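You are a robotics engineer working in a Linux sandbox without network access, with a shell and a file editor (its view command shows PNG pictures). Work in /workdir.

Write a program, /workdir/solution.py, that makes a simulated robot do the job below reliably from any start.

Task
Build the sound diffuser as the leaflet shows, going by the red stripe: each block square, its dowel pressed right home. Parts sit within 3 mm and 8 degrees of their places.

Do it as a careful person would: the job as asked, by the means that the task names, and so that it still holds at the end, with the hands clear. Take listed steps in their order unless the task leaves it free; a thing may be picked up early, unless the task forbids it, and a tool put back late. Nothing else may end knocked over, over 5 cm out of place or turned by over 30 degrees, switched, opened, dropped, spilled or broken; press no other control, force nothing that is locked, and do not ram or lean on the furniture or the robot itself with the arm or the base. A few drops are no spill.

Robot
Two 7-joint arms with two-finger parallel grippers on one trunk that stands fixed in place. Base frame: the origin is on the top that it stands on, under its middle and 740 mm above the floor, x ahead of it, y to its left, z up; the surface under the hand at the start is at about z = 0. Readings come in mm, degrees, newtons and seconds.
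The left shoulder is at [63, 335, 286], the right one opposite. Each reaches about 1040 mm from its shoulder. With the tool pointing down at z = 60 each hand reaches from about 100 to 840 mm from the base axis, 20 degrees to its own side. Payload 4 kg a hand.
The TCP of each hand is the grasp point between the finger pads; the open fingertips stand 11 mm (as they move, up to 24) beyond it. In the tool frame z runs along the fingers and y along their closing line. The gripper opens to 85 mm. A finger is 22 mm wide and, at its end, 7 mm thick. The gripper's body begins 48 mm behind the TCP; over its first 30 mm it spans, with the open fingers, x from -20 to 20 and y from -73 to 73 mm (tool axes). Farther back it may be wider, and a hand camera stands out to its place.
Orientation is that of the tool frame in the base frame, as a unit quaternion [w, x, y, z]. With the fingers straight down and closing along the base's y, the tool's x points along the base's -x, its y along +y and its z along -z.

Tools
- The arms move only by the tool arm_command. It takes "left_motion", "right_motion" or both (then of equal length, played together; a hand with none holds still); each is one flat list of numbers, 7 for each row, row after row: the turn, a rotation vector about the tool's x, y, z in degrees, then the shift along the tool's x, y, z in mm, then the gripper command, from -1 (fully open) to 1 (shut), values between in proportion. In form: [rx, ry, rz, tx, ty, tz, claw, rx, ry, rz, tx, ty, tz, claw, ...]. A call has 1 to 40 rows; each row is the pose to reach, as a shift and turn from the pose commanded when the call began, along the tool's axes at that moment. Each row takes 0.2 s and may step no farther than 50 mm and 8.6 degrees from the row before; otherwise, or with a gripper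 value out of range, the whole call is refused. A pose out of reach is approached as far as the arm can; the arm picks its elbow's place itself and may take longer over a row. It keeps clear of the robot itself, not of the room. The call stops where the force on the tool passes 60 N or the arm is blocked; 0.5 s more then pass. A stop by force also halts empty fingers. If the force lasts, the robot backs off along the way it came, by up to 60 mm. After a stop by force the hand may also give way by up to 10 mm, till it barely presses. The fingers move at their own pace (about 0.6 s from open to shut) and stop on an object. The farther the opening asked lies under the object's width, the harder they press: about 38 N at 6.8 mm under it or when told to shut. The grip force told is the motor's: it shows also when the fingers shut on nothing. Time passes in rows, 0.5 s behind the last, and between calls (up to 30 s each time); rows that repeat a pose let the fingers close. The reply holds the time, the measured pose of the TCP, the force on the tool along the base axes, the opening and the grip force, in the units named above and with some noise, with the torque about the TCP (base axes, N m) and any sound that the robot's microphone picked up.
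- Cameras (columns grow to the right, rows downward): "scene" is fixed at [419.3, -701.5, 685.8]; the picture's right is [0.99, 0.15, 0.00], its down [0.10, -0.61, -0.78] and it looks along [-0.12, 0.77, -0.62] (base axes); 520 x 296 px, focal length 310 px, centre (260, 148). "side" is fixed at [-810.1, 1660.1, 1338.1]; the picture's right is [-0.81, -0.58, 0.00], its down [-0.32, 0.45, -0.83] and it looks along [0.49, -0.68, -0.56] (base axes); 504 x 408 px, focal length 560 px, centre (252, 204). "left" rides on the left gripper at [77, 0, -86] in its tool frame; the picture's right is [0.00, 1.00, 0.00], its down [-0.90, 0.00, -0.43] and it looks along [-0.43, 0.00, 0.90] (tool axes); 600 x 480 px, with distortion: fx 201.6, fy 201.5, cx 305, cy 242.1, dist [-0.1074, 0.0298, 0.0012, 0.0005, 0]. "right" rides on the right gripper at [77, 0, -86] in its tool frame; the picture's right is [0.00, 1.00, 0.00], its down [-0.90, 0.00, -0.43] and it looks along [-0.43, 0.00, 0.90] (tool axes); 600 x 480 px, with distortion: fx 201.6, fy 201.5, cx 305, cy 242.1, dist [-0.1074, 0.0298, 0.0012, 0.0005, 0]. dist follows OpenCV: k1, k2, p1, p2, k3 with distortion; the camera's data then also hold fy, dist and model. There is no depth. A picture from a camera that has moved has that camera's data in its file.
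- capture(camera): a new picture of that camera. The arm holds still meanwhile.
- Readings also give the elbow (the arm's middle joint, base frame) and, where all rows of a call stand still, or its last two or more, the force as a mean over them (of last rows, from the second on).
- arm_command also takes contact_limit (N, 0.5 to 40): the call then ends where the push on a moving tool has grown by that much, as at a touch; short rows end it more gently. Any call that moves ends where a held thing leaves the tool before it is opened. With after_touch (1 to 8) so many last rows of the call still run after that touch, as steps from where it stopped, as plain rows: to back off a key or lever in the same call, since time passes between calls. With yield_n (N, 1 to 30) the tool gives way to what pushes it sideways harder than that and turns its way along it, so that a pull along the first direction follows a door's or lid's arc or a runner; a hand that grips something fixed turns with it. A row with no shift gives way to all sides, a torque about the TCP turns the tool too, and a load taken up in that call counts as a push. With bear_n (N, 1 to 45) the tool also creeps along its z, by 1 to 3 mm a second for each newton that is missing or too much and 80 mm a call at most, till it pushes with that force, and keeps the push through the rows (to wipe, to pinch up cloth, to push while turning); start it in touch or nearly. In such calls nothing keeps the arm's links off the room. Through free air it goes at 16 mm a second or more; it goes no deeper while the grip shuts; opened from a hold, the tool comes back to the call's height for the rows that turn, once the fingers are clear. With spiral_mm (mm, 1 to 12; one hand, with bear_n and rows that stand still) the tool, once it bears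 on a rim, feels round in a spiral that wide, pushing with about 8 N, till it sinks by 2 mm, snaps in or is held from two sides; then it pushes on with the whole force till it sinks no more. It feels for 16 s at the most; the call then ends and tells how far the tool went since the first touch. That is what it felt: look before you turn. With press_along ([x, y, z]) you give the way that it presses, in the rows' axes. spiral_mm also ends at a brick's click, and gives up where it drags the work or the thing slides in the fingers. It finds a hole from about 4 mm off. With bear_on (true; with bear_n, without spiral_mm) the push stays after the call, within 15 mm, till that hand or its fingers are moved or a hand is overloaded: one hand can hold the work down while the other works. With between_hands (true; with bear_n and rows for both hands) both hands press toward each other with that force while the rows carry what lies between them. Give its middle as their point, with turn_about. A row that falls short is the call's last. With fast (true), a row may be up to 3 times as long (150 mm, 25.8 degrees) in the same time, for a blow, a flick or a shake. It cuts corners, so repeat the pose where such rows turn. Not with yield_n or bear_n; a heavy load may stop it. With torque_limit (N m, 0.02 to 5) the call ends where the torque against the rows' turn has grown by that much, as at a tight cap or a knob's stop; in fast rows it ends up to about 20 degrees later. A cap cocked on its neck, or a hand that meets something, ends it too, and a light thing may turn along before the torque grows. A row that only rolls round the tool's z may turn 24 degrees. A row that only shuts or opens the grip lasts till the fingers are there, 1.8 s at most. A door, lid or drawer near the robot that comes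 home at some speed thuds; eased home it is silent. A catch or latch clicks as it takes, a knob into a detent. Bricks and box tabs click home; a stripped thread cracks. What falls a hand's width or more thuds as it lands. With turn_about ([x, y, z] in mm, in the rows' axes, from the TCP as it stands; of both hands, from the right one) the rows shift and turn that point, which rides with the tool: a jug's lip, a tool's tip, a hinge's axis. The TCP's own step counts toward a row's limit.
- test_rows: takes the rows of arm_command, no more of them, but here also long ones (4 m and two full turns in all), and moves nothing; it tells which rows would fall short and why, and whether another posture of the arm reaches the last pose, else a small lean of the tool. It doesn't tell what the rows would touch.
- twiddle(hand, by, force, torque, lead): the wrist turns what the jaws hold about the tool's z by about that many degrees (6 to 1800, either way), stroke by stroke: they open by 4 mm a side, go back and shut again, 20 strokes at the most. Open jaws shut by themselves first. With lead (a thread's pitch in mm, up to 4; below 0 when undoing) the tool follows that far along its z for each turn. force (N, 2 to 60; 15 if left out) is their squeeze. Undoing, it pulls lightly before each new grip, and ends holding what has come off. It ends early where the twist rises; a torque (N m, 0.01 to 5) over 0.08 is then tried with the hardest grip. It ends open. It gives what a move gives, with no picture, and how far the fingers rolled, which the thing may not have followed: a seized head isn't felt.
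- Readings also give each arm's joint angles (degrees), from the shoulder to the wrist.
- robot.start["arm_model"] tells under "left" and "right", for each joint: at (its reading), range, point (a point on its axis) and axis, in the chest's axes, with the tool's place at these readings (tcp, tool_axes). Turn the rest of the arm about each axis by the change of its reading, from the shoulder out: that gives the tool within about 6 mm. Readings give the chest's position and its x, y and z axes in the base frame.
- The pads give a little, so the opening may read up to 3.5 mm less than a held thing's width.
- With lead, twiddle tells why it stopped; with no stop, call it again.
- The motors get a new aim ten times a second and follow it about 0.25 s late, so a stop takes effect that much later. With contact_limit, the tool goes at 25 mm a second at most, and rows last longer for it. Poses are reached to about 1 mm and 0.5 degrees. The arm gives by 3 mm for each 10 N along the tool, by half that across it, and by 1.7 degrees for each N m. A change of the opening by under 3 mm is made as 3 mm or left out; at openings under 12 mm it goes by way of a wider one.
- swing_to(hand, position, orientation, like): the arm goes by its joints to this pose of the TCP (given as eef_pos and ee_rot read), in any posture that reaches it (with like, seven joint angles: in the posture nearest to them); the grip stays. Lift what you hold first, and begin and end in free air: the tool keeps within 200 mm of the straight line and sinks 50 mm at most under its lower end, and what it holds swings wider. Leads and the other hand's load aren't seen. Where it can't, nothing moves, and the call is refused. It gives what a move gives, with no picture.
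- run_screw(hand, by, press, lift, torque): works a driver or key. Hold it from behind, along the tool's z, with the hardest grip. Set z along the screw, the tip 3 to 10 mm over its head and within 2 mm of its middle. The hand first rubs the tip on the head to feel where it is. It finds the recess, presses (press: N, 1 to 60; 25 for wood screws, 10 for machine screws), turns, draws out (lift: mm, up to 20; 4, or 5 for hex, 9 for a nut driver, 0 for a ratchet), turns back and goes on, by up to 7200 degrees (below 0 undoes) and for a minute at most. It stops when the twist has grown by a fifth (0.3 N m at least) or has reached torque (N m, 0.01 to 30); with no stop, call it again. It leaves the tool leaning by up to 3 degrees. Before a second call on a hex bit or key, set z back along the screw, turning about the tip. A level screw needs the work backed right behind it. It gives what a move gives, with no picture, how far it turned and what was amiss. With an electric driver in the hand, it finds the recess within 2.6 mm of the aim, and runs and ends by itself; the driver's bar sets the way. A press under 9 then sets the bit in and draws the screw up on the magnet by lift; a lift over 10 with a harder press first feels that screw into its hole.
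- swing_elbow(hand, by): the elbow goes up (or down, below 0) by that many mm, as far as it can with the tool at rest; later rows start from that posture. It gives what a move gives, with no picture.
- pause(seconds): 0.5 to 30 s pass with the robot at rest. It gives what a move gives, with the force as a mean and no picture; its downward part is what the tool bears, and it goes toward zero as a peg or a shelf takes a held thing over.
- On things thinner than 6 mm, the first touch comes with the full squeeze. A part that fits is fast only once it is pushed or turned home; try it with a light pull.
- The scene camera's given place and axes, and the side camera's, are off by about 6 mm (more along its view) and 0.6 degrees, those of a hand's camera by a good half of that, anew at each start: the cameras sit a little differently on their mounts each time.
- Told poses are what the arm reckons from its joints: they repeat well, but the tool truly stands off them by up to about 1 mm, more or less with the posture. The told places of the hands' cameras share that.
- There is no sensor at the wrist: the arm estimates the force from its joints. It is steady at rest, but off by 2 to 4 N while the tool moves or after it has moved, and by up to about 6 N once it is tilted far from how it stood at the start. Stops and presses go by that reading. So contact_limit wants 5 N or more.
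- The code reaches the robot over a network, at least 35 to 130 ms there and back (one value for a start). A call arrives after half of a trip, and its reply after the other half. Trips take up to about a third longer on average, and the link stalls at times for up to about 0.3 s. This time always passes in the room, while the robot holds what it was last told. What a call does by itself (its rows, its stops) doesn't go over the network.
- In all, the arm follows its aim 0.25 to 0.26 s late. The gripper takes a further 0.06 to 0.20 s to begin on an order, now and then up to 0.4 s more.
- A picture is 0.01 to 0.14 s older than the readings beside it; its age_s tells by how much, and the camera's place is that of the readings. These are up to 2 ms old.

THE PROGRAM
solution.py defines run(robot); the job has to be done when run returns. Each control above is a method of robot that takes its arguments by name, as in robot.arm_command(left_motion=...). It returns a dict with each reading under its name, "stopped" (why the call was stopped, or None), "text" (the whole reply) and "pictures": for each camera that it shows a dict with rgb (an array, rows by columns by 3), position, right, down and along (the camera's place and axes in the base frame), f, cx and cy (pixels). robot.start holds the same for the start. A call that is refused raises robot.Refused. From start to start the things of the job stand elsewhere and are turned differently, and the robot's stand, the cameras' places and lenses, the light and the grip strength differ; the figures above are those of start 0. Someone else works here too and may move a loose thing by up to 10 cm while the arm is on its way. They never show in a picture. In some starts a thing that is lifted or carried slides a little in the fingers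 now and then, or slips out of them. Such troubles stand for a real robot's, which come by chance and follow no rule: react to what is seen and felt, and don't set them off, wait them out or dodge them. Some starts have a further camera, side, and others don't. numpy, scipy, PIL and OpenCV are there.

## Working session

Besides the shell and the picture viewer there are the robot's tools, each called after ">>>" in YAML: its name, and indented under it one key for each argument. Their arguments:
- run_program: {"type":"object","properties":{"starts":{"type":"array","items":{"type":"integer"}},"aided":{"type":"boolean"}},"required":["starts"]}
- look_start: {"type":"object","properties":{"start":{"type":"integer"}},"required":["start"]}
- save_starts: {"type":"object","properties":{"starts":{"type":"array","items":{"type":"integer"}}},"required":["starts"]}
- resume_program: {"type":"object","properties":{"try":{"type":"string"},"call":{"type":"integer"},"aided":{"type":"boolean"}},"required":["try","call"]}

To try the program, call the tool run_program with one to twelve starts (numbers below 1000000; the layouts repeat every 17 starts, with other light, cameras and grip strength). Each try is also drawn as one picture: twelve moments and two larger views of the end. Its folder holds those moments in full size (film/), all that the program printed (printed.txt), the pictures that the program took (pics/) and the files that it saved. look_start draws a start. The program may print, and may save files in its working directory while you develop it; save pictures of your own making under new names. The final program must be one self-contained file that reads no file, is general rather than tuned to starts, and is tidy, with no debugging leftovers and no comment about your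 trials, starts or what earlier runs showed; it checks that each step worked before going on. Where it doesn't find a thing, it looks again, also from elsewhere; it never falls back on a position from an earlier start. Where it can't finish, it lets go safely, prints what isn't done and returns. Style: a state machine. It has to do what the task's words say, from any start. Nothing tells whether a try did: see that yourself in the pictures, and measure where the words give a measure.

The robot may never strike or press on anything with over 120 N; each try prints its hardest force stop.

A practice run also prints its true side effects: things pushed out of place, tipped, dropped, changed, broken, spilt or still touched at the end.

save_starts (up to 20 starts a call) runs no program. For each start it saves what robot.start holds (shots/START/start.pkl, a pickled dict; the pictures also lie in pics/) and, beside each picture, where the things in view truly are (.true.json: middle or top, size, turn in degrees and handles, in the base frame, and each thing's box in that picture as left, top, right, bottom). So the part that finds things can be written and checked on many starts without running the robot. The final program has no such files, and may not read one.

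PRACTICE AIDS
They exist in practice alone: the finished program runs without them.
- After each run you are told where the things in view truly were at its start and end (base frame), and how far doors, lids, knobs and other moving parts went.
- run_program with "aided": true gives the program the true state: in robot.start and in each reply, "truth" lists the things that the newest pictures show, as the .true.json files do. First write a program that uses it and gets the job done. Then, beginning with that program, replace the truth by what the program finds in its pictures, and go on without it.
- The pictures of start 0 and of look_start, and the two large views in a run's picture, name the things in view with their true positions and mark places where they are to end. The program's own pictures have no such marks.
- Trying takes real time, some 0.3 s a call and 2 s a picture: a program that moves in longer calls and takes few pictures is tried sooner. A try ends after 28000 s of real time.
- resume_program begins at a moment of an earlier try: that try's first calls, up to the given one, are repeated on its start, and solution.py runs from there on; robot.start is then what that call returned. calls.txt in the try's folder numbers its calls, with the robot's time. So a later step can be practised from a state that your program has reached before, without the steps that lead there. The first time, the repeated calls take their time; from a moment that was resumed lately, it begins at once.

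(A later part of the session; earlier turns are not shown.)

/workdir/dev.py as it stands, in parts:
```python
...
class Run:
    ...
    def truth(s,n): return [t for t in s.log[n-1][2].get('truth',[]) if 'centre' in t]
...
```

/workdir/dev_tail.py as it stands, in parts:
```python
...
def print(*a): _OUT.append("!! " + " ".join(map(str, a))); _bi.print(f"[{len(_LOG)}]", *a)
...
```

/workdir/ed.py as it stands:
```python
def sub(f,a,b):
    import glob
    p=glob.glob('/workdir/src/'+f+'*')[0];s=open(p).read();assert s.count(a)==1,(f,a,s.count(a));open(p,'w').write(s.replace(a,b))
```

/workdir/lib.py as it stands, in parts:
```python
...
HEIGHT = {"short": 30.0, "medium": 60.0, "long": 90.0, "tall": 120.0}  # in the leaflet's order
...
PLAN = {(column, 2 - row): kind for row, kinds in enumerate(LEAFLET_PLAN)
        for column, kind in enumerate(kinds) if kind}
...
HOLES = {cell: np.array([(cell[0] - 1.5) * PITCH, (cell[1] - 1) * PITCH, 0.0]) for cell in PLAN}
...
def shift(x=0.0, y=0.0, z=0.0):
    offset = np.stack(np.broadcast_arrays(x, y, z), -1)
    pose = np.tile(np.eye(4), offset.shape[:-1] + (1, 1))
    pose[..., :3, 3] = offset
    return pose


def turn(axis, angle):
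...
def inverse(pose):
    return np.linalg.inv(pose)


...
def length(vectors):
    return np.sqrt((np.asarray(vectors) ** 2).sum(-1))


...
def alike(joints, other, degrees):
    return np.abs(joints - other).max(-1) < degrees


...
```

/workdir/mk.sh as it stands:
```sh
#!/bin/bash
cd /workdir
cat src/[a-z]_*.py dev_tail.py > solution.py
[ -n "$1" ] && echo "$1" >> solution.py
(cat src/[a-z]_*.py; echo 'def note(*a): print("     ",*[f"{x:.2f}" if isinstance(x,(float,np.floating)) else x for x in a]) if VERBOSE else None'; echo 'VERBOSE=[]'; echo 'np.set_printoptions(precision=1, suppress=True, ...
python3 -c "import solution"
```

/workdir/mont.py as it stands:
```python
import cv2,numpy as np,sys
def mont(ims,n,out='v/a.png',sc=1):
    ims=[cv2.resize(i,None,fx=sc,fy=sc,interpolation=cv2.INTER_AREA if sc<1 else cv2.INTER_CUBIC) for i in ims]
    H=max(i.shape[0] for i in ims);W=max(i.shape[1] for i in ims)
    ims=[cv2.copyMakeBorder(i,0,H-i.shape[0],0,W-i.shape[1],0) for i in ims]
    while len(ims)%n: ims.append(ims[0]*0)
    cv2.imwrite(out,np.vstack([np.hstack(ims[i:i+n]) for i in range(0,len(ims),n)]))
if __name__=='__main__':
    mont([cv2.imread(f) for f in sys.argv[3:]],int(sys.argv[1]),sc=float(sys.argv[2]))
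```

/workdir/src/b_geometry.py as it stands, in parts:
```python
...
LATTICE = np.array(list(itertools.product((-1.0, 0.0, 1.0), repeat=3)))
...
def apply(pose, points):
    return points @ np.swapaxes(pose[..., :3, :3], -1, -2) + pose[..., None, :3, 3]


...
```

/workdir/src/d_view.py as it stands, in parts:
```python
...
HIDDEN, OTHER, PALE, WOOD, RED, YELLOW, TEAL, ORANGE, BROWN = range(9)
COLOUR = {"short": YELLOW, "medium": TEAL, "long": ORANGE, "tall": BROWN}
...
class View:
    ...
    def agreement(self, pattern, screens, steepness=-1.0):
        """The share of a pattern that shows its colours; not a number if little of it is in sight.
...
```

View /workdir/v/a.png

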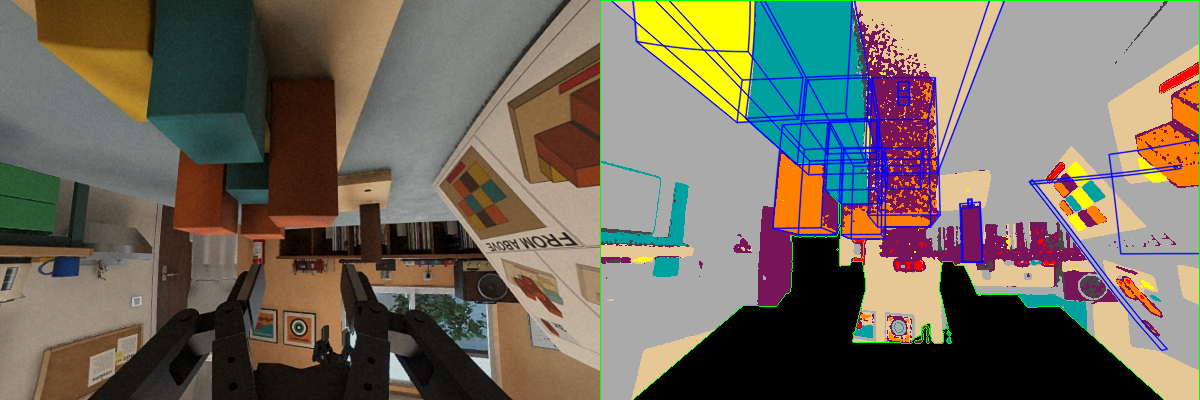

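```bash
cd /workdir && cat > e1.py <<'E'
from ed import sub
sub('e_','''    @property
    def pattern(self):
        return [(apply(self.pose, LATTICE * (self.half - 7)), (COLOUR[self.kind],))]
''','''    @property
    def inner_points(self):
        return apply(self.pose, LATTICE * (self.half - 7))

    @property
    def pattern(self):
        """How the block may look: light and shade can make orange and brown alike."""
        colour, alike_colours = COLOUR[self.kind], (ORANGE, BROWN)
        return [(self.inner_points, alike_colours if colour in alike_colours else (colour,))]
''')
sub('e_','''    shares = np.array([view.agreement(block.pattern, screens) for view in views])
''','''    shares = [view.agreement([(block.inner_points, (COLOUR[kind],))], screens) for view in views]
''')
E
python3 e1.py && ./mk.sh && cat summ.py && cat src/b_geometry.py
```

```text
import sys,re,glob
# one line per job
for d in sorted(sum([glob.glob(f'runs/{a}') for a in sys.argv[1:]],[])):
    print('==',d)
    line=''
    L=open(d+'/trace.txt').read().split('\n')
    for i,l in enumerate(L):
        if l.startswith('JOB'):
            if line: print(line)
            m=re.match(r'JOB (\w+) .* (left|right) cost (\S+) phi (\S+) cam (\S+) lean (\S+) open (\S+) -> (.*)',l)
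            line=f"{m[1][:4]} {m[2][0]} c{m[3]} p{m[4]}{'+' if float(m[5])>0.1 else '-' if float(m[5])<-0.1 else ''} {m[8].replace(' ','') if m[8][0]=='(' else 'tug' if float(m[7])<35 else 'lay'} "+L[i+1].split()[-1]+':' if i+1<len(L) and L[i+1] else ''
        elif l.startswith('== insert'): line+=' I'
        elif l.startswith('== press'): line+=' PRESS'
        elif l.startswith('== lay_down'): line+=' L'
        elif l.strip().startswith('rise'): line+=f" {float(l.split()[1]):.1f}"+('*' if 'snap' in L[i-1] else '')
        elif l.strip().startswith('proud'): line+=f" proud{float(l.split()[1]):.1f}"+('*' if 'snap' in L[i-1] else '')
        elif l.strip().startswith('grip '):
            v=[float(x) for x in l[l.index('[')+1:l.index(']')].split()]
            if max(map(abs,v))>3: line+=f" g({v[0]:.0f},{v[2]:.0f},{v[4]:.0f})"
        elif l.strip().startswith('seated'):
            v=[float(x) for x in l[l.index('[')+1:l.index(']')].split()]
            if float(l.split()[1])<0.7 or max(map(abs,v))>1.6: line+=f" seated{l.split()[1]}{v}"
        elif l.startswith('!!'): line+=' '+l[:70]
    print(line)
# ---------------------------------------------------------------------------------- geometry

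CORNERS = np.array(list(itertools.product((-1.0, 1.0), repeat=3)))
LATTICE = np.array(list(itertools.product((-1.0, 0.0, 1.0), repeat=3)))
UP = np.array([0.0, 0.0, 1.0])
DOWN = np.diag([-1.0, 1.0, -1.0, 1.0])  # the tool pointing down, its camera toward the robot


def shift(x=0.0, y=0.0, z=0.0):
    offset = np.stack(np.broadcast_arrays(x, y, z), -1)
    pose = np.tile(np.eye(4), offset.shape[:-1] + (1, 1))
    pose[..., :3, 3] = offset
    return pose


def turn(axis, angle):
    angle = np.radians(angle)
    i, j = {"x": (1, 2), "y": (2, 0), "z": (0, 1)}[axis]
    pose = np.tile(np.eye(4), np.shape(angle) + (1, 1))
    pose[..., i, i] = pose[..., j, j] = np.cos(angle)
    pose[..., j, i] = np.sin(angle)
    pose[..., i, j] = -np.sin(angle)
    return pose


def frame(position, axes):
    pose = shift(*position)
    pose[:3, :3] = Rotation.from_matrix(np.transpose(axes)).as_matrix()
    return pose


def from_vector(vector):
    """The pose of a shift (first three numbers) and a rotation vector (last three)."""
    vector = np.array(vector, float)
    pose = shift(*np.moveaxis(vector[..., :3], -1, 0))
    turns = Rotation.from_rotvec(vector[..., 3:].reshape(-1, 3), degrees=True).as_matrix()
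    pose[..., :3, :3] = turns.reshape(vector.shape[:-1] + (3, 3))
    return pose


def to_vector(pose):
    return np.r_[pose[:3, 3], Rotation.from_matrix(pose[:3, :3]).as_rotvec(degrees=True)]


def inverse(pose):
    return np.linalg.inv(pose)


def place_of(pose):
    return pose[..., :3, 3]


def yaw_of(pose):
    return np.degrees(np.arctan2(pose[..., 1, 0], pose[..., 0, 0]))


def apply(pose, points):
    return points @ np.swapaxes(pose[..., :3, :3], -1, -2) + pose[..., None, :3, 3]


def length(vectors):
    return np.sqrt((np.asarray(vectors) ** 2).sum(-1))


def unit(vectors):
    return vectors / np.maximum(length(vectors), 1e-9)[..., None]


def line_between(start, end, step_mm, step_degrees=8.0):
    """Poses along the straight way from start (left out) to end."""
    change = to_vector(inverse(start) @ end)
    count = int(max(length(change[:3]) / step_mm, length(change[3:]) / step_degrees)) + 1
    return start @ from_vector(np.arange(1, count + 1)[:, None] / count * change)


@dataclass
class Boxes:
    poses: np.ndarray = field(default_factory=lambda: np.zeros((0, 4, 4)))
    halves: np.ndarray = field(default_factory=lambda: np.zeros((0, 3)))

    @classmethod
    def spanning(cls, *spans):
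        """Boxes from their (x0, x1, y0, y1, z0, z1)."""
        spans = np.array(spans, float).reshape(-1, 3, 2)
        return cls(shift(*spans.mean(-1).T), np.ptp(spans, axis=-1) / 2)

    def __add__(self, other):
        return Boxes(np.concatenate([self.poses, other.poses]),
                     np.concatenate([self.halves, other.halves]))

    def __getitem__(self, chosen):
        return Boxes(self.poses[chosen], self.halves[chosen])

    def at(self, pose):
        return Boxes(pose @ self.poses, self.halves)

    def grown(self, margin):
        return Boxes(self.poses, self.halves + margin)

    def corners(self):
        return apply(self.poses, CORNERS * self.halves[:, None])

    def distances(self, points):
        """From each box (rows) to each point (columns); zero inside."""
        outside = np.abs(apply(inverse(self.poses), points)) - self.halves[:, None]
        return length(np.maximum(outside, 0.0))

    def gap_to(self, other):
        a, b = np.indices((len(self.poses), len(other.poses))).reshape(2, -1)
        return box_gaps(self.poses[a], self.halves[a], other.poses[b], other.halves[b]).min()

    def hide(self, eye, points):
        return self.crossings(eye, points).any(0)

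    def crossings(self, eye, points):
        """Whether each box (rows) lies between the eye and each point (columns)."""
        into = inverse(self.poses)
        start = apply(into, eye[None])
        ray = apply(into, points) - start
        ray[np.abs(ray) < 1e-9] = 1e-9
        low, high = (-self.halves[:, None] - start) / ray, (self.halves[:, None] - start) / ray
        enters, leaves = np.minimum(low, high).max(-1), np.maximum(low, high).min(-1)
        return (enters < leaves) & (enters < 1.0) & (leaves > 0.0)


def box_gaps(poses_a, halves_a, poses_b, halves_b):
    """The widest gap along a separating axis, for pairs of boxes; below zero they overlap."""
    axes = np.swapaxes(poses_a[:, :3, :3], 1, 2)
    rot = axes @ poses_b[:, :3, :3]
    offset = axes @ (place_of(poses_b) - place_of(poses_a))[..., None]
    size, a, b = np.abs(rot), halves_a[:, :, None], halves_b[:, None, :]
    faces_a = np.abs(offset[..., 0]) - halves_a - (size * b).sum(2)
    faces_b = np.abs((rot * offset).sum(1)) - halves_b - (size * a).sum(1)
    j, k = [1, 2, 0], [2, 0, 1]
    edges = (np.abs(offset[:, k] * rot[:, j] - offset[:, j] * rot[:, k])
             - a[:, j] * size[:, k] - a[:, k] * size[:, j]
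             - b[..., j] * size[..., k] - b[..., k] * size[..., j])
    edges = np.where(size < 0.999, edges / np.sqrt(np.maximum(1 - rot ** 2, 1e-6)), -np.inf)
    return np.maximum(np.maximum(faces_a, faces_b).max(1), edges.max((1, 2)))
```

>>> run_program:
  starts: [26,29,21,22,24,27,30,31,34,35,43,46]
  aided: true

```text
start 26: the program ran to its end; ended at 757 s after 380 calls; force stops 0; side effects: none; picture: runs/015_start26/film.png
truly, at the start (base frame, mm): diffuser backing middle [257.0, -129.0, 10.0], turned -178.0 degrees; long block middle [290.0, 120.0, 59.0], turned -90.0 degrees; tall block middle [375.0, 170.0, 74.0], turned -90.0 degrees; short block middle [52.0, 157.0, 22.0], turned 62.0 degrees; medium block middle [214.0, -4.0, 27.0], turned -76.0 degrees; short block middle [139.0, -380.0, 20.0], turned 70.0 degrees; medium block middle [291.0, -391.0, 44.0], turned -94.0 degrees; long block middle [375.0, 70.0, 59.0], turned -90.0 degrees; short block middle [209.0, -336.0, 29.0], turned -94.0 degrees; tall block middle [513.0, -371.0, 22.0], turned 85.0 degrees; long block middle [379.0, -346.0, 59.0], turned -94.0 degrees; diffuser leaflet middle [570.0, -147.0, 133.0], turned -95.0 degrees; block stand middle [291.0, -391.0, 10.0], turned -94.0 degrees; block rack middle [290.0, 120.0, 10.0], turned -90.0 degrees
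truly, at the end (base frame, mm): diffuser backing middle [257.0, -129.0, 10.0], turned -178.0 degrees; long block middle [235.0, -88.0, 59.0], turned -88.0 degrees; tall block middle [277.0, -87.0, 74.0], turned -89.0 degrees; short block middle [319.0, -86.0, 29.0], turned 2.0 degrees; medium block middle [236.0, -130.0, 44.0], turned -88.0 degrees; short block middle [278.0, -129.0, 29.0], turned -87.0 degrees; medium block middle [320.0, -128.0, 44.0], turned -88.0 degrees; long block middle [194.0, -131.0, 59.0], turned -88.0 degrees; short block middle [195.0, -173.0, 29.0], turned -89.0 degrees; tall block middle [237.0, -172.0, 74.0], turned 2.0 degrees; long block middle [279.0, -171.0, 59.0], turned -88.0 degrees; pink synthesizer lead middle [296.0, 481.0, 10.0]; yellow synthesizer lead middle [297.0, 423.0, 10.0]; small lead board middle [320.0, 423.0, 4.0], turned -90.0 degrees; block stand middle [291.0, -391.0, 10.0], turned -94.0 degrees; pink mini jack plug middle [419.0, 496.0, 13.0], turned -90.0 degrees
[322] lay_down: a tall block is not where it was
[380] All ten blocks are home.
sim time 756.5 calls 380

start 29: the program ran to its end; ended at 686 s after 340 calls; force stops 0; side effects: none; picture: runs/015_start29/film.png
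truly, at the start (base frame, mm): diffuser backing middle [270.0, -35.0, 10.0], turned -91.0 degrees; long block middle [286.0, 211.0, 59.0], turned -100.0 degrees; tall block middle [500.0, 253.0, 20.0], turned 80.0 degrees; short block middle [176.0, 301.0, 28.0], turned 139.0 degrees; medium block middle [213.0, 102.0, 28.0], turned 175.0 degrees; short block middle [186.0, -413.0, 20.0], turned -180.0 degrees; medium block middle [290.0, -280.0, 44.0], turned -90.0 degrees; long block middle [361.0, 147.0, 59.0], turned -100.0 degrees; short block middle [205.0, -230.0, 29.0], turned -90.0 degrees; tall block middle [499.0, -316.0, 20.0], turned 101.0 degrees; long block middle [453.0, -219.0, 42.0], turned 87.0 degrees; diffuser leaflet middle [567.0, -66.0, 133.0], turned -93.0 degrees; block stand middle [290.0, -280.0, 10.0], turned -90.0 degrees; block rack middle [286.0, 211.0, 10.0], turned -100.0 degrees
truly, at the end (base frame, mm): diffuser backing middle [270.0, -35.0, 10.0], turned -91.0 degrees; long block middle [269.0, -98.0, 59.0], turned -91.0 degrees; tall block middle [312.0, -57.0, 74.0], turned -1.0 degrees; short block middle [229.0, 28.0, 29.0], turned 89.0 degrees; medium block middle [270.0, -56.0, 44.0], turned 89.0 degrees; short block middle [270.0, -14.0, 29.0], turned 90.0 degrees; medium block middle [271.0, 28.0, 44.0], turned -91.0 degrees; long block middle [228.0, -56.0, 59.0], turned -90.0 degrees; short block middle [311.0, -99.0, 29.0], turned -91.0 degrees; tall block middle [229.0, -13.0, 74.0], turned -1.0 degrees; long block middle [314.0, -15.0, 59.0], turned -90.0 degrees; yellow synthesizer lead middle [297.0, 523.0, 10.0]; red synthesizer lead middle [296.0, 465.0, 10.0]; pink synthesizer lead middle [296.0, 581.0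, 10.0]; small lead board middle [320.0, 523.0, 4.0], turned -90.0 degrees; yellow mini jack plug middle [419.0, 508.0, 13.0], turned -90.0 degrees
[255] carry: there is no clear way for the left arm
[337] All ten blocks are home.
sim time 686.4 calls 337

start 21: the program ran to its end; ended at 603 s after 300 calls; force stops 0; side effects: none; picture: runs/015_start21/film.png
truly, at the start (base frame, mm): diffuser backing middle [302.0, -81.0, 10.0], turned -57.0 degrees; long block middle [290.0, 170.0, 59.0], turned -90.0 degrees; tall block middle [291.0, 335.0, 25.0], turned 92.0 degrees; short block middle [94.0, 221.0, 22.0], turned -164.0 degrees; medium block middle [205.0, 120.0, 44.0], turned -90.0 degrees; short block middle [158.0, -385.0, 21.0], turned 42.0 degrees; medium block middle [289.0, -331.0, 44.0], turned -86.0 degrees; long block middle [477.0, 199.0, 20.0], turned -45.0 degrees; short block middle [201.0, -287.0, 29.0], turned -86.0 degrees; tall block middle [492.0, -387.0, 20.0], turned 92.0 degrees; long block middle [370.0, -275.0, 59.0], turned -86.0 degrees; diffuser leaflet middle [574.0, -65.0, 133.0], turned -90.0 degrees; block stand middle [289.0, -331.0, 10.0], turned -86.0 degrees; block rack middle [290.0, 170.0, 10.0], turned -90.0 degrees
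truly, at the end (base frame, mm): diffuser backing middle [303.0, -81.0, 10.0], turned -57.0 degrees; long block middle [337.0, -133.0, 59.0], turned -147.0 degrees; tall block middle [256.0, -87.0, 74.0], turned 33.0 degrees; short block middle [372.0, -111.0, 29.0], turned 124.0 degrees; medium block middle [314.0, -99.0, 44.0], turned -147.0 degrees; short block middle [291.0, -64.0, 29.0], turned 34.0 degrees; medium block middle [268.0, -28.0, 44.0], turned -56.0 degrees; long block middle [326.0, -41.0, 59.0], turned -147.0 degrees; short block middle [233.0, -52.0, 29.0], turned -56.0 degrees; tall block middle [349.0, -76.0, 74.0], turned -147.0 degrees; long block middle [279.0, -121.0, 59.0], turned -57.0 degrees; pink synthesizer lead middle [296.0, 531.0, 10.0]; yellow synthesizer lead middle [296.0, 473.0, 10.0]; small lead board middle [320.0, 473.0, 4.0], turned -90.0 degrees; red synthesizer lead middle [296.0, 415.0, 10.0]; pink mini jack plug middle [419.0, 516.0, 13.0], turned -90.0 degrees
[300] All ten blocks are home.
sim time 602.7 calls 300

start 22: the program ran to its end; ended at 556 s after 292 calls; force stops 0; side effects: none; picture: runs/015_start22/film.png
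truly, at the start (base frame, mm): diffuser backing middle [294.0, 181.0, 10.0], turned 80.0 degrees; long block middle [290.0, 420.0, 59.0], turned -90.0 degrees; tall block middle [375.0, 470.0, 74.0], turned -90.0 degrees; short block middle [85.0, 475.0, 22.0], turned 170.0 degrees; medium block middle [205.0, 370.0, 44.0], turned -90.0 degrees; short block middle [93.0, -112.0, 22.0], turned 13.0 degrees; medium block middle [310.0, -83.0, 44.0], turned -92.0 degrees; long block middle [375.0, 370.0, 59.0], turned -90.0 degrees; short block middle [227.0, -30.0, 29.0], turned -92.0 degrees; tall block middle [393.0, -136.0, 74.0], turned -92.0 degrees; long block middle [411.0, 75.0, 20.0], turned -23.0 degrees; block rack middle [290.0, 420.0, 10.0], turned -90.0 degrees; red mini jack plug middle [419.0, 650.0, 13.0], turned -90.0 degrees; diffuser leaflet middle [560.0, 147.0, 133.0], turned -92.0 degrees; red mini jack plug middle [419.0, 680.0, 13.0], turned -90.0 degrees; block stand middle [310.0, -83.0, 10.0], turned -92.0 degrees
truly, at the end (base frame, mm): diffuser backing middle [293.0, 182.0, 10.0], turned 80.0 degrees; long block middle [304.0, 244.0, 59.0], turned 170.0 degrees; tall block middle [256.0, 209.0, 74.0], turned -100.0 degrees; short block middle [263.0, 251.0, 29.0], turned 80.0 degrees; medium block middle [297.0, 202.0, 44.0], turned -100.0 degrees; short block middle [324.0, 112.0, 29.0], turned 80.0 degrees; medium block middle [282.0, 120.0, 44.0], turned -100.0 degrees; long block middle [338.0, 195.0, 59.0], turned -100.0 degrees; short block middle [290.0, 161.0, 29.0], turned -101.0 degrees; tall block middle [332.0, 153.0, 74.0], turned -100.0 degrees; long block middle [248.0, 168.0, 59.0], turned 80.0 degrees; block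 rack middle [290.0, 420.0, 10.0], turned -90.0 degrees; red synthesizer lead middle [296.0, 665.0, 10.0]; red mini jack plug middle [419.0, 650.0, 13.0], turned -90.0 degrees; yellow synthesizer lead middle [297.0, 723.0, 10.0]; red mini jack plug middle [419.0, 680.0, 13.0], turned -90.0 degrees
[292] All ten blocks are home.
sim time 556.1 calls 292

start 24: the program ran to its end; ended at 692 s after 340 calls; force stops 0; side effects: none; picture: runs/015_start24/film.png
truly, at the start (base frame, mm): diffuser backing middle [274.0, -133.0, 10.0], turned -91.0 degrees; long block middle [290.0, 120.0, 59.0], turned -90.0 degrees; tall block middle [522.0, 198.0, 20.0], turned 127.0 degrees; short block middle [65.0, 180.0, 22.0], turned 73.0 degrees; medium block middle [205.0, 70.0, 44.0], turned -90.0 degrees; short block middle [205.0, -506.0, 20.0], turned 51.0 degrees; medium block middle [290.0, -380.0, 44.0], turned -90.0 degrees; long block middle [353.0, -3.0, 34.0], turned 89.0 degrees; short block middle [177.0, -278.0, 19.0], turned -174.0 degrees; tall block middle [375.0, -430.0, 74.0], turned -90.0 degrees; long block middle [454.0, -304.0, 41.0], turned 87.0 degrees; diffuser leaflet middle [566.0, -160.0, 133.0], turned -90.0 degrees; block stand middle [290.0, -380.0, 10.0], turned -90.0 degrees; block rack middle [290.0, 120.0, 10.0], turned -90.0 degrees
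truly, at the end (base frame, mm): diffuser backing middle [274.0, -134.0, 10.0], turned -92.0 degrees; long block middle [232.0, -154.0, 59.0], turned 178.0 degrees; tall block middle [316.0, -156.0, 74.0], turned 89.0 degrees; short block middle [234.0, -69.0, 29.0], turned 88.0 degrees; medium block middle [276.0, -70.0, 44.0], turned -91.0 degrees; short block middle [315.0, -198.0, 29.0], turned 179.0 degrees; medium block middle [274.0, -155.0, 44.0], turned -91.0 degrees; long block middle [317.0, -114.0, 59.0], turned 88.0 degrees; short block middle [275.0, -113.0, 29.0], turned -92.0 degrees; tall block middle [233.0, -111.0, 74.0], turned -2.0 degrees; long block middle [272.0, -197.0, 59.0], turned -91.0 degrees; pink synthesizer lead middle [296.0, 481.0, 10.0]; yellow synthesizer lead middle [297.0, 423.0, 10.0]; small lead board middle [320.0, 423.0, 4.0], turned -90.0 degrees; pink mini jack plug middle [419.0, 496.0, 13.0], turned -90.0 degrees; block stand middle [290.0, -380.0, 10.0], turned -90.0 degrees
[281] carry: the tall block has slipped out of the fingers
[340] All ten blocks are home.
sim time 691.6 calls 340

start 27: the program ran to its end; ended at 808 s after 393 calls; force stops 0; side effects: none; picture: runs/015_start27/film.png
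truly, at the start (base frame, mm): diffuser backing middle [225.0, -117.0, 10.0], turned -90.0 degrees; long block middle [282.0, 110.0, 59.0], turned -95.0 degrees; tall block middle [371.0, 153.0, 74.0], turned -95.0 degrees; short block middle [70.0, 149.0, 22.0], turned 145.0 degrees; medium block middle [193.0, 0.0, 36.0], turned 5.0 degrees; short block middle [104.0, -491.0, 22.0], turned -172.0 degrees; medium block middle [290.0, -380.0, 44.0], turned -90.0 degrees; long block middle [362.0, 53.0, 59.0], turned -95.0 degrees; short block middle [184.0, -256.0, 19.0], turned -8.0 degrees; tall block middle [470.0, -532.0, 20.0], turned 22.0 degrees; long block middle [375.0, -330.0, 59.0], turned -90.0 degrees; diffuser leaflet middle [559.0, -91.0, 133.0], turned -84.0 degrees; block stand middle [290.0, -380.0, 10.0], turned -90.0 degrees; block rack middle [282.0, 110.0, 10.0], turned -95.0 degrees
truly, at the end (base frame, mm): diffuser backing middle [225.0, -118.0, 10.0], turned -90.0 degrees; long block middle [183.0, -139.0, 59.0], turned -90.0 degrees; tall block middle [267.0, -140.0, 74.0], turned -90.0 degrees; short block middle [225.0, -97.0, 29.0], turned 90.0 degrees; medium block middle [225.0, -55.0, 44.0], turned -90.0 degrees; short block middle [183.0, -55.0, 29.0], turned 0.0 degrees; medium block middle [225.0, -139.0, 44.0], turned 0.0 degrees; long block middle [267.0, -97.0, 59.0], turned -89.0 degrees; short block middle [266.0, -181.0, 29.0], turned -90.0 degrees; tall block middle [181.0, -99.0, 74.0], turned 0.0 degrees; long block middle [224.0, -181.0, 59.0], turned -90.0 degrees; pink synthesizer lead middle [296.0, 481.0, 10.0]; yellow synthesizer lead middle [296.0, 423.0, 10.0]; small lead board middle [320.0, 423.0, 4.0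], turned -90.0 degrees; block stand middle [290.0, -380.0, 10.0], turned -90.0 degrees; pink mini jack plug middle [419.0, 466.0, 13.0], turned -90.0 degrees
[152] carry: the short block has slipped out of the fingers
[393] All ten blocks are home.
sim time 807.9 calls 393

start 30: the program ran to its end; ended at 780 s after 377 calls; force stops 0; side effects: none; picture: runs/015_start30/film.png
truly, at the start (base frame, mm): diffuser backing middle [303.0, 42.0, 10.0], turned -64.0 degrees; long block middle [273.0, 282.0, 59.0], turned -90.0 degrees; tall block middle [476.0, 350.0, 20.0], turned -89.0 degrees; short block middle [190.0, 382.0, 21.0], turned 154.0 degrees; medium block middle [188.0, 232.0, 44.0], turned -90.0 degrees; short block middle [94.0, -236.0, 22.0], turned -69.0 degrees; medium block middle [290.0, -230.0, 44.0], turned -90.0 degrees; long block middle [469.0, 208.0, 22.0], turned 85.0 degrees; short block middle [220.0, -108.0, 20.0], turned 105.0 degrees; tall block middle [375.0, -280.0, 74.0], turned -90.0 degrees; long block middle [375.0, -180.0, 59.0], turned -90.0 degrees; diffuser leaflet middle [565.0, -22.0, 133.0], turned -84.0 degrees; block stand middle [290.0, -230.0, 10.0], turned -90.0 degrees; block rack middle [273.0, 282.0, 10.0], turned -90.0 degrees; red mini jack plug middle [419.0, 500.0, 13.0], turned -90.0 degrees; red mini jack plug middle [419.0, 530.0, 13.0], turned -90.0 degrees
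truly, at the end (base frame, mm): diffuser backing middle [301.0, 41.0, 10.0], turned -64.0 degrees; long block middle [330.0, 79.0, 59.0], turned -154.0 degrees; tall block middle [254.0, 41.0, 74.0], turned -64.0 degrees; short block middle [236.0, 80.0, 29.0], turned 116.0 degrees; medium block middle [311.0, 22.0, 44.0], turned -155.0 degrees; short block middle [292.0, 60.0, 29.0], turned 26.0 degrees; medium block middle [274.0, 98.0, 44.0], turned -64.0 degrees; long block middle [273.0, 4.0, 59.0], turned 116.0 degrees; short block middle [367.0, 3.0, 29.0], turned 115.0 degrees; tall block middle [348.0, 42.0, 74.0], turned -65.0 degrees; long block middle [329.0, -15.0, 59.0], turned -63.0 degrees; red synthesizer lead middle [296.0, 515.0, 10.0]; yellow synthesizer lead middle [296.0, 573.0, 10.0]; small lead board middle [320.0, 573.0, 4.0], turned -90.0 degrees; pink synthesizer lead middle [296.0, 631.0, 10.0]; red mini jack plug middle [419.0, 530.0, 13.0], turned -90.0 degrees
[127] approach: the backing is not where it was
[377] All ten blocks are home.
sim time 779.8 calls 377

start 31: the program ran to its end; ended at 621 s after 307 calls; force stops 0; side effects: none; picture: runs/015_start31/film.png
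truly, at the start (base frame, mm): diffuser backing middle [320.0, -30.0, 10.0], turned 166.0 degrees; long block middle [290.0, 220.0, 59.0], turned -90.0 degrees; tall block middle [366.0, 410.0, 27.0], turned 17.0 degrees; short block middle [168.0, 322.0, 19.0], turned -44.0 degrees; medium block middle [205.0, 170.0, 44.0], turned -90.0 degrees; short block middle [219.0, -415.0, 22.0], turned 73.0 degrees; medium block middle [282.0, -280.0, 44.0], turned -89.0 degrees; long block middle [375.0, 170.0, 59.0], turned -90.0 degrees; short block middle [196.0, -232.0, 29.0], turned -89.0 degrees; tall block middle [344.0, -452.0, 20.0], turned 177.0 degrees; long block middle [366.0, -229.0, 59.0], turned -89.0 degrees; diffuser leaflet middle [575.0, 85.0, 133.0], turned -89.0 degrees; block rack middle [290.0, 220.0, 10.0], turned -90.0 degrees; block stand middle [282.0, -280.0, 10.0], turned -89.0 degrees; red mini jack plug middle [414.0, 457.0, 14.0], turned -90.0 degrees
truly, at the end (base frame, mm): diffuser backing middle [320.0, -30.0, 10.0], turned 166.0 degrees; long block middle [331.0, -75.0, 59.0], turned -104.0 degrees; tall block middle [290.0, -66.0, 74.0], turned -104.0 degrees; short block middle [249.0, -56.0, 29.0], turned -14.0 degrees; medium block middle [300.0, -25.0, 44.0], turned -103.0 degrees; short block middle [341.0, -35.0, 29.0], turned 76.0 degrees; medium block middle [381.0, -45.0, 44.0], turned -104.0 degrees; long block middle [259.0, -15.0, 59.0], turned -104.0 degrees; short block middle [391.0, -4.0, 29.0], turned -14.0 degrees; tall block middle [351.0, 6.0, 74.0], turned -104.0 degrees; long block middle [310.0, 17.0, 59.0], turned -14.0 degrees; yellow synthesizer lead middle [297.0, 523.0, 10.0]; red synthesizer lead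 middle [294.0, 468.0, 10.0]; pink synthesizer lead middle [296.0, 581.0, 10.0]; small lead board middle [320.0, 523.0, 4.0], turned -90.0 degrees; yellow mini jack plug middle [419.0, 508.0, 13.0], turned -90.0 degrees
[307] All ten blocks are home.
sim time 621.2 calls 307

start 34: the program ran to its end; ended at 609 s after 298 calls; force stops 0; side effects: none; picture: runs/015_start34/film.png
truly, at the start (base frame, mm): diffuser backing middle [306.0, 173.0, 10.0], turned -80.0 degrees; long block middle [290.0, 420.0, 59.0], turned -90.0 degrees; tall block middle [375.0, 470.0, 74.0], turned -90.0 degrees; short block middle [124.0, 477.0, 22.0], turned 89.0 degrees; medium block middle [205.0, 370.0, 44.0], turned -90.0 degrees; short block middle [107.0, -109.0, 22.0], turned -110.0 degrees; medium block middle [290.0, -80.0, 44.0], turned -90.0 degrees; long block middle [375.0, 370.0, 59.0], turned -90.0 degrees; short block middle [205.0, -30.0, 29.0], turned -90.0 degrees; tall block middle [484.0, -239.0, 20.0], turned 45.0 degrees; long block middle [490.0, -62.0, 20.0], turned -7.0 degrees; block stand middle [290.0, -80.0, 10.0], turned -90.0 degrees; red mini jack plug middle [419.0, 650.0, 13.0], turned -90.0 degrees; red mini jack plug middle [419.0, 680.0, 13.0], turned -90.0 degrees; block rack middle [290.0, 420.0, 10.0], turned -90.0 degrees; yellow mini jack plug middle [419.0, 708.0, 13.0], turned -90.0 degrees
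truly, at the end (base frame, mm): diffuser backing middle [306.0, 173.0, 10.0], turned -80.0 degrees; long block middle [344.0, 201.0, 59.0], turned -80.0 degrees; tall block middle [351.0, 160.0, 74.0], turned -170.0 degrees; short block middle [358.0, 118.0, 29.0], turned 9.0 degrees; medium block middle [295.0, 236.0, 44.0], turned -80.0 degrees; short block middle [254.0, 228.0, 29.0], turned -171.0 degrees; medium block middle [309.0, 153.0, 44.0], turned -80.0 degrees; long block middle [316.0, 111.0, 59.0], turned -80.0 degrees; short block middle [302.0, 194.0, 29.0], turned -81.0 degrees; tall block middle [260.0, 187.0, 74.0], turned -170.0 degrees; long block middle [268.0, 146.0, 59.0], turned 10.0 degrees; block rack middle [290.0, 420.0, 10.0], turned -90.0 degrees; red synthesizer lead middle [296.0, 665.0, 10.0]; red mini jack plug middle [419.0, 650.0, 13.0], turned -90.0 degrees; yellow synthesizer lead middle [297.0, 723.0, 10.0]; red mini jack plug middle [419.0, 680.0, 13.0], turned -90.0 degrees
[298] All ten blocks are home.
sim time 608.5 calls 298

start 35: the program ran to its end; ended at 577 s after 291 calls; force stops 0; side effects: none; picture: runs/015_start35/film.png
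truly, at the start (base frame, mm): diffuser backing middle [312.0, -171.0, 10.0], turned 14.0 degrees; long block middle [289.0, 123.0, 59.0], turned -95.0 degrees; tall block middle [379.0, 165.0, 74.0], turned -95.0 degrees; short block middle [57.0, 112.0, 22.0], turned -104.0 degrees; medium block middle [200.0, 81.0, 44.0], turned -95.0 degrees; short block middle [124.0, -487.0, 22.0], turned -13.0 degrees; medium block middle [290.0, -380.0, 44.0], turned -90.0 degrees; long block middle [455.0, 71.0, 40.0], turned 88.0 degrees; short block middle [205.0, -330.0, 29.0], turned -90.0 degrees; tall block middle [497.0, -417.0, 20.0], turned -89.0 degrees; long block middle [375.0, -330.0, 59.0], turned -90.0 degrees; diffuser leaflet middle [566.0, -73.0, 133.0], turned -93.0 degrees; block stand middle [290.0, -380.0, 10.0], turned -90.0 degrees; block rack middle [289.0, 123.0, 10.0], turned -95.0 degrees
truly, at the end (base frame, mm): diffuser backing middle [311.0, -171.0, 10.0], turned 14.0 degrees; long block middle [342.0, -207.0, 59.0], turned -166.0 degrees; tall block middle [322.0, -125.0, 74.0], turned -166.0 degrees; short block middle [362.0, -115.0, 29.0], turned -166.0 degrees; medium block middle [332.0, -166.0, 44.0], turned -166.0 degrees; short block middle [291.0, -176.0, 29.0], turned 105.0 degrees; medium block middle [251.0, -186.0, 44.0], turned -76.0 degrees; long block middle [281.0, -135.0, 59.0], turned 14.0 degrees; short block middle [260.0, -227.0, 29.0], turned -76.0 degrees; tall block middle [301.0, -217.0, 74.0], turned -76.0 degrees; long block middle [372.0, -156.0, 59.0], turned -76.0 degrees; pink synthesizer lead middle [296.0, 481.0, 10.0]; yellow synthesizer lead middle [297.0, 423.0, 10.0]; small lead board middle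 [320.0, 423.0, 4.0], turned -90.0 degrees; pink mini jack plug middle [419.0, 496.0, 13.0], turned -90.0 degrees; block stand middle [290.0, -380.0, 10.0], turned -90.0 degrees
[291] All ten blocks are home.
sim time 576.9 calls 291

start 43: the program ran to its end; ended at 809 s after 383 calls; force stops 0; side effects: none; picture: runs/015_start43/film.png
truly, at the start (base frame, mm): diffuser backing middle [257.0, -129.0, 10.0], turned -178.0 degrees; long block middle [290.0, 120.0, 59.0], turned -90.0 degrees; tall block middle [375.0, 170.0, 74.0], turned -90.0 degrees; short block middle [52.0, 157.0, 22.0], turned 62.0 degrees; medium block middle [214.0, -4.0, 27.0], turned -76.0 degrees; short block middle [139.0, -380.0, 20.0], turned 70.0 degrees; medium block middle [291.0, -391.0, 44.0], turned -94.0 degrees; long block middle [375.0, 70.0, 59.0], turned -90.0 degrees; short block middle [209.0, -336.0, 29.0], turned -94.0 degrees; tall block middle [513.0, -371.0, 22.0], turned 85.0 degrees; long block middle [379.0, -346.0, 59.0], turned -94.0 degrees; diffuser leaflet middle [570.0, -147.0, 133.0], turned -95.0 degrees; block stand middle [291.0, -391.0, 10.0], turned -94.0 degrees; block rack middle [290.0, 120.0, 10.0], turned -90.0 degrees
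truly, at the end (base frame, mm): diffuser backing middle [257.0, -129.0, 10.0], turned -178.0 degrees; long block middle [235.0, -87.0, 59.0], turned -89.0 degrees; tall block middle [278.0, -87.0, 74.0], turned -88.0 degrees; short block middle [319.0, -85.0, 29.0], turned 2.0 degrees; medium block middle [236.0, -130.0, 44.0], turned -89.0 degrees; short block middle [278.0, -128.0, 29.0], turned -89.0 degrees; medium block middle [320.0, -127.0, 44.0], turned -88.0 degrees; long block middle [280.0, -170.0, 59.0], turned -88.0 degrees; short block middle [196.0, -173.0, 29.0], turned -88.0 degrees; tall block middle [238.0, -171.0, 74.0], turned 2.0 degrees; long block middle [195.0, -131.0, 59.0], turned -88.0 degrees; pink synthesizer lead middle [296.0, 481.0, 10.0]; yellow synthesizer lead middle [297.0, 423.0, 10.0]; small lead board middle [320.0, 423.0, 4.0], turned -90.0 degrees; block stand middle [291.0, -391.0, 10.0], turned -94.0 degrees; pink mini jack plug middle [419.0, 496.0, 13.0], turned -90.0 degrees
[159] carry: the medium block has slipped out of the fingers
[383] All ten blocks are home.
sim time 808.5 calls 383

start 46: the program ran to its end; ended at 729 s after 347 calls; force stops 0; side effects: none; picture: runs/015_start46/film.png
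truly, at the start (base frame, mm): diffuser backing middle [270.0, -35.0, 10.0], turned -91.0 degrees; long block middle [286.0, 211.0, 59.0], turned -100.0 degrees; tall block middle [500.0, 253.0, 20.0], turned 80.0 degrees; short block middle [176.0, 301.0, 28.0], turned 139.0 degrees; medium block middle [213.0, 102.0, 28.0], turned 175.0 degrees; short block middle [186.0, -413.0, 20.0], turned -180.0 degrees; medium block middle [290.0, -280.0, 44.0], turned -90.0 degrees; long block middle [361.0, 147.0, 59.0], turned -100.0 degrees; short block middle [205.0, -230.0, 29.0], turned -90.0 degrees; tall block middle [499.0, -316.0, 20.0], turned 101.0 degrees; long block middle [453.0, -219.0, 42.0], turned 87.0 degrees; diffuser leaflet middle [567.0, -66.0, 133.0], turned -93.0 degrees; block stand middle [290.0, -280.0, 10.0], turned -90.0 degrees; block rack middle [286.0, 211.0, 10.0], turned -100.0 degrees
truly, at the end (base frame, mm): diffuser backing middle [270.0, -35.0, 10.0], turned -91.0 degrees; long block middle [269.0, -97.0, 59.0], turned -91.0 degrees; tall block middle [312.0, -56.0, 74.0], turned -1.0 degrees; short block middle [229.0, 29.0, 29.0], turned 89.0 degrees; medium block middle [270.0, -56.0, 44.0], turned 89.0 degrees; short block middle [270.0, -14.0, 29.0], turned 89.0 degrees; medium block middle [271.0, 29.0, 44.0], turned -90.0 degrees; long block middle [228.0, -55.0, 59.0], turned -91.0 degrees; short block middle [311.0, -98.0, 29.0], turned -90.0 degrees; tall block middle [229.0, -13.0, 74.0], turned -91.0 degrees; long block middle [312.0, -14.0, 59.0], turned -91.0 degrees; yellow synthesizer lead middle [297.0, 523.0, 10.0]; red synthesizer lead middle [296.0, 465.0, 10.0]; pink synthesizer lead middle [296.0, 581.0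, 10.0]; small lead board middle [320.0, 523.0, 4.0], turned -90.0 degrees; yellow mini jack plug middle [419.0, 508.0, 13.0], turned -90.0 degrees
[259] carry: there is no clear way for the left arm
[344] All ten blocks are home.
sim time 728.7 calls 344
```

```bash
cd /workdir && cat > t_end.py <<'E'
from dev import *
for d in sorted(d for a in sys.argv[1:] for d in glob.glob('runs/'+a)):
    R=Run(os.path.basename(d));T=R.truth(max(R.snap))
    B=[t for t in T if 'backing' in t['name']]
    if not B: print(d,'-');continue
    B=B[0];P=shift(*B['centre'])@shift(z=10)@turn('z',B['yaw'] if 'yaw' in B else B['turn'])
    out=[]
    for t in T:
        if t['name'].endswith(' block'):
            k=t['name'].split()[0];c=apply(inverse(P),np.array([t['centre']]))[0]
            cell=min((x for x in PLAN if PLAN[x]==k),key=lambda x:length((HOLES[x]-c)[:2]))
            e=c-HOLES[cell]-[0,0,HEIGHT[k]/2-6.5]
            out.append((round(float(length(e[:2])),1),round(float(e[2]),1),t['tilt'],k,cell))
    print(d[5:],len(out),sorted(out)[-2:],max(o[1] for o in out),max(o[2] for o in out))
E
python3 - <<'E'
from dev import *
R=Run('015_start27');print(R.truth(max(R.snap))[:3])
E
python3 t_end.py '015_*' '013_*'; python3 summ.py '015_start27' | tail -3
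```

```text
[{'name': 'diffuser backing', 'centre': [225.0, -118.0, 10.0], 'size': [208.0, 174.0, 20.0], 'yaw': -90.0, 'tilt': 0, 'foot_top_z': [0.0, 20.0]}, {'name': 'long block', 'centre': [183.0, -139.0, 59.0], 'size': [40.0, 40.0, 103.0], 'yaw': -90.0, 'tilt': 0, 'foot_top_z': [7.0, 110.0]}, {'name': 'tall block', 'centre': [267.0, -140.0, 74.0], 'size': [40.0, 40.0, 133.0], 'yaw': -90.0, 'tilt': 0, 'foot_top_z': [7.0, 140.0]}]
013_start12 10 [(319.9, -53.5, 90, 'tall', (2, 2)), (587.4, 219.5, 65, 'tall', (1, 0))] 219.5 90
013_start15 10 [(1.4, 0.5, 0, 'long', (1, 2)), (2.3, 0.5, 1, 'tall', (2, 2))] 0.5 1
013_start16 10 [(1.2, 0.5, 0, 'long', (1, 2)), (2.1, 0.5, 1, 'tall', (2, 2))] 0.5 1
013_start20 10 [(0.9, 0.5, 1, 'tall', (2, 2)), (1.0, 0.5, 0, 'long', (3, 1))] 0.5 1
013_start23 10 [(0.7, 0.5, 0, 'long', (3, 1)), (0.7, 0.5, 0, 'short', (1, 1))] 0.5 1
013_start25 10 [(1.0, 0.5, 0, 'tall', (2, 2)), (1.7, 0.5, 0, 'short', (3, 2))] 0.5 0
013_start26 10 [(0.6, 0.5, 0, 'tall', (1, 0)), (340.0, -51.5, 90, 'tall', (2, 2))] 0.5 90
013_start28 10 [(0.9, 0.5, 0, 'medium', (2, 1)), (1.2, 0.5, 1, 'tall', (2, 2))] 0.5 1
013_start29 10 [(231.0, 4.5, 78, 'tall', (1, 0)), (319.9, -53.5, 90, 'tall', (2, 2))] 4.5 90
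013_start32 10 [(0.7, 0.5, 0, 'short', (1, 1)), (0.9, 0.5, 0, 'tall', (1, 0))] 0.5 1
013_start33 10 [(0.9, 0.5, 1, 'long', (3, 1)), (1.0, 0.5, 0, 'short', (1, 1))] 0.5 1
013_start36 10 [(1.3, 0.5, 1, 'tall', (1, 0)), (1.3, 0.5, 1, 'tall', (2, 2))] 0.5 1
015_start21 10 [(0.9, 0.5, 0, 'long', (3, 1)), (1.1, 0.5, 0, 'short', (0, 0))] 0.5 1
015_start22 10 [(1.2, 0.5, 0, 'tall', (2, 2)), (1.6, 0.5, 1, 'tall', (1, 0))] 0.5 1
015_start24 10 [(1.1, 0.5, 0, 'medium', (0, 1)), (1.3, 0.5, 0, 'short', (3, 2))] 0.5 1
015_start26 10 [(1.2, 0.5, 0, 'medium', (0, 1)), (1.3, 0.5, 0, 'short', (0, 0))] 0.5 0
015_start27 10 [(1.0, 0.5, 0, 'tall', (2, 2)), (2.8, 0.5, 2, 'tall', (1, 0))] 0.5 2
015_start29 10 [(0.8, 0.5, 0, 'long', (2, 0)), (1.7, 0.5, 2, 'long', (1, 2))] 0.5 2
015_start30 10 [(0.9, 0.5, 0, 'short', (0, 0)), (1.5, 0.5, 1, 'tall', (2, 2))] 0.5 2
015_start31 10 [(1.1, 0.5, 1, 'long', (1, 2)), (1.2, 0.5, 1, 'long', (2, 0))] 0.5 1
015_start34 10 [(1.0, 0.5, 0, 'medium', (0, 1)), (1.2, 0.5, 0, 'tall', (1, 0))] 0.5 0
015_start35 10 [(0.8, 0.5, 1, 'tall', (2, 2)), (1.2, 0.5, 1, 'medium', (0, 1))] 0.5 1
015_start43 10 [(1.0, 0.5, 0, 'long', (3, 1)), (1.6, 0.5, 1, 'tall', (1, 0))] 0.5 1
015_start46 10 [(1.0, 0.5, 0, 'medium', (0, 1)), (1.0, 0.5, 1, 'long', (3, 1))] 0.5 1
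long l c2.2 p15- (3,1) #312: I 3.9 -14.6*
tall l c1.7 p0 (2,2) #336: I 4.1 -3.8*
tall r c11.2 p60- (1,0) #360: g(3,0,-2) I 14.0 4.4 0.4* !! All ten blocks are home.
```

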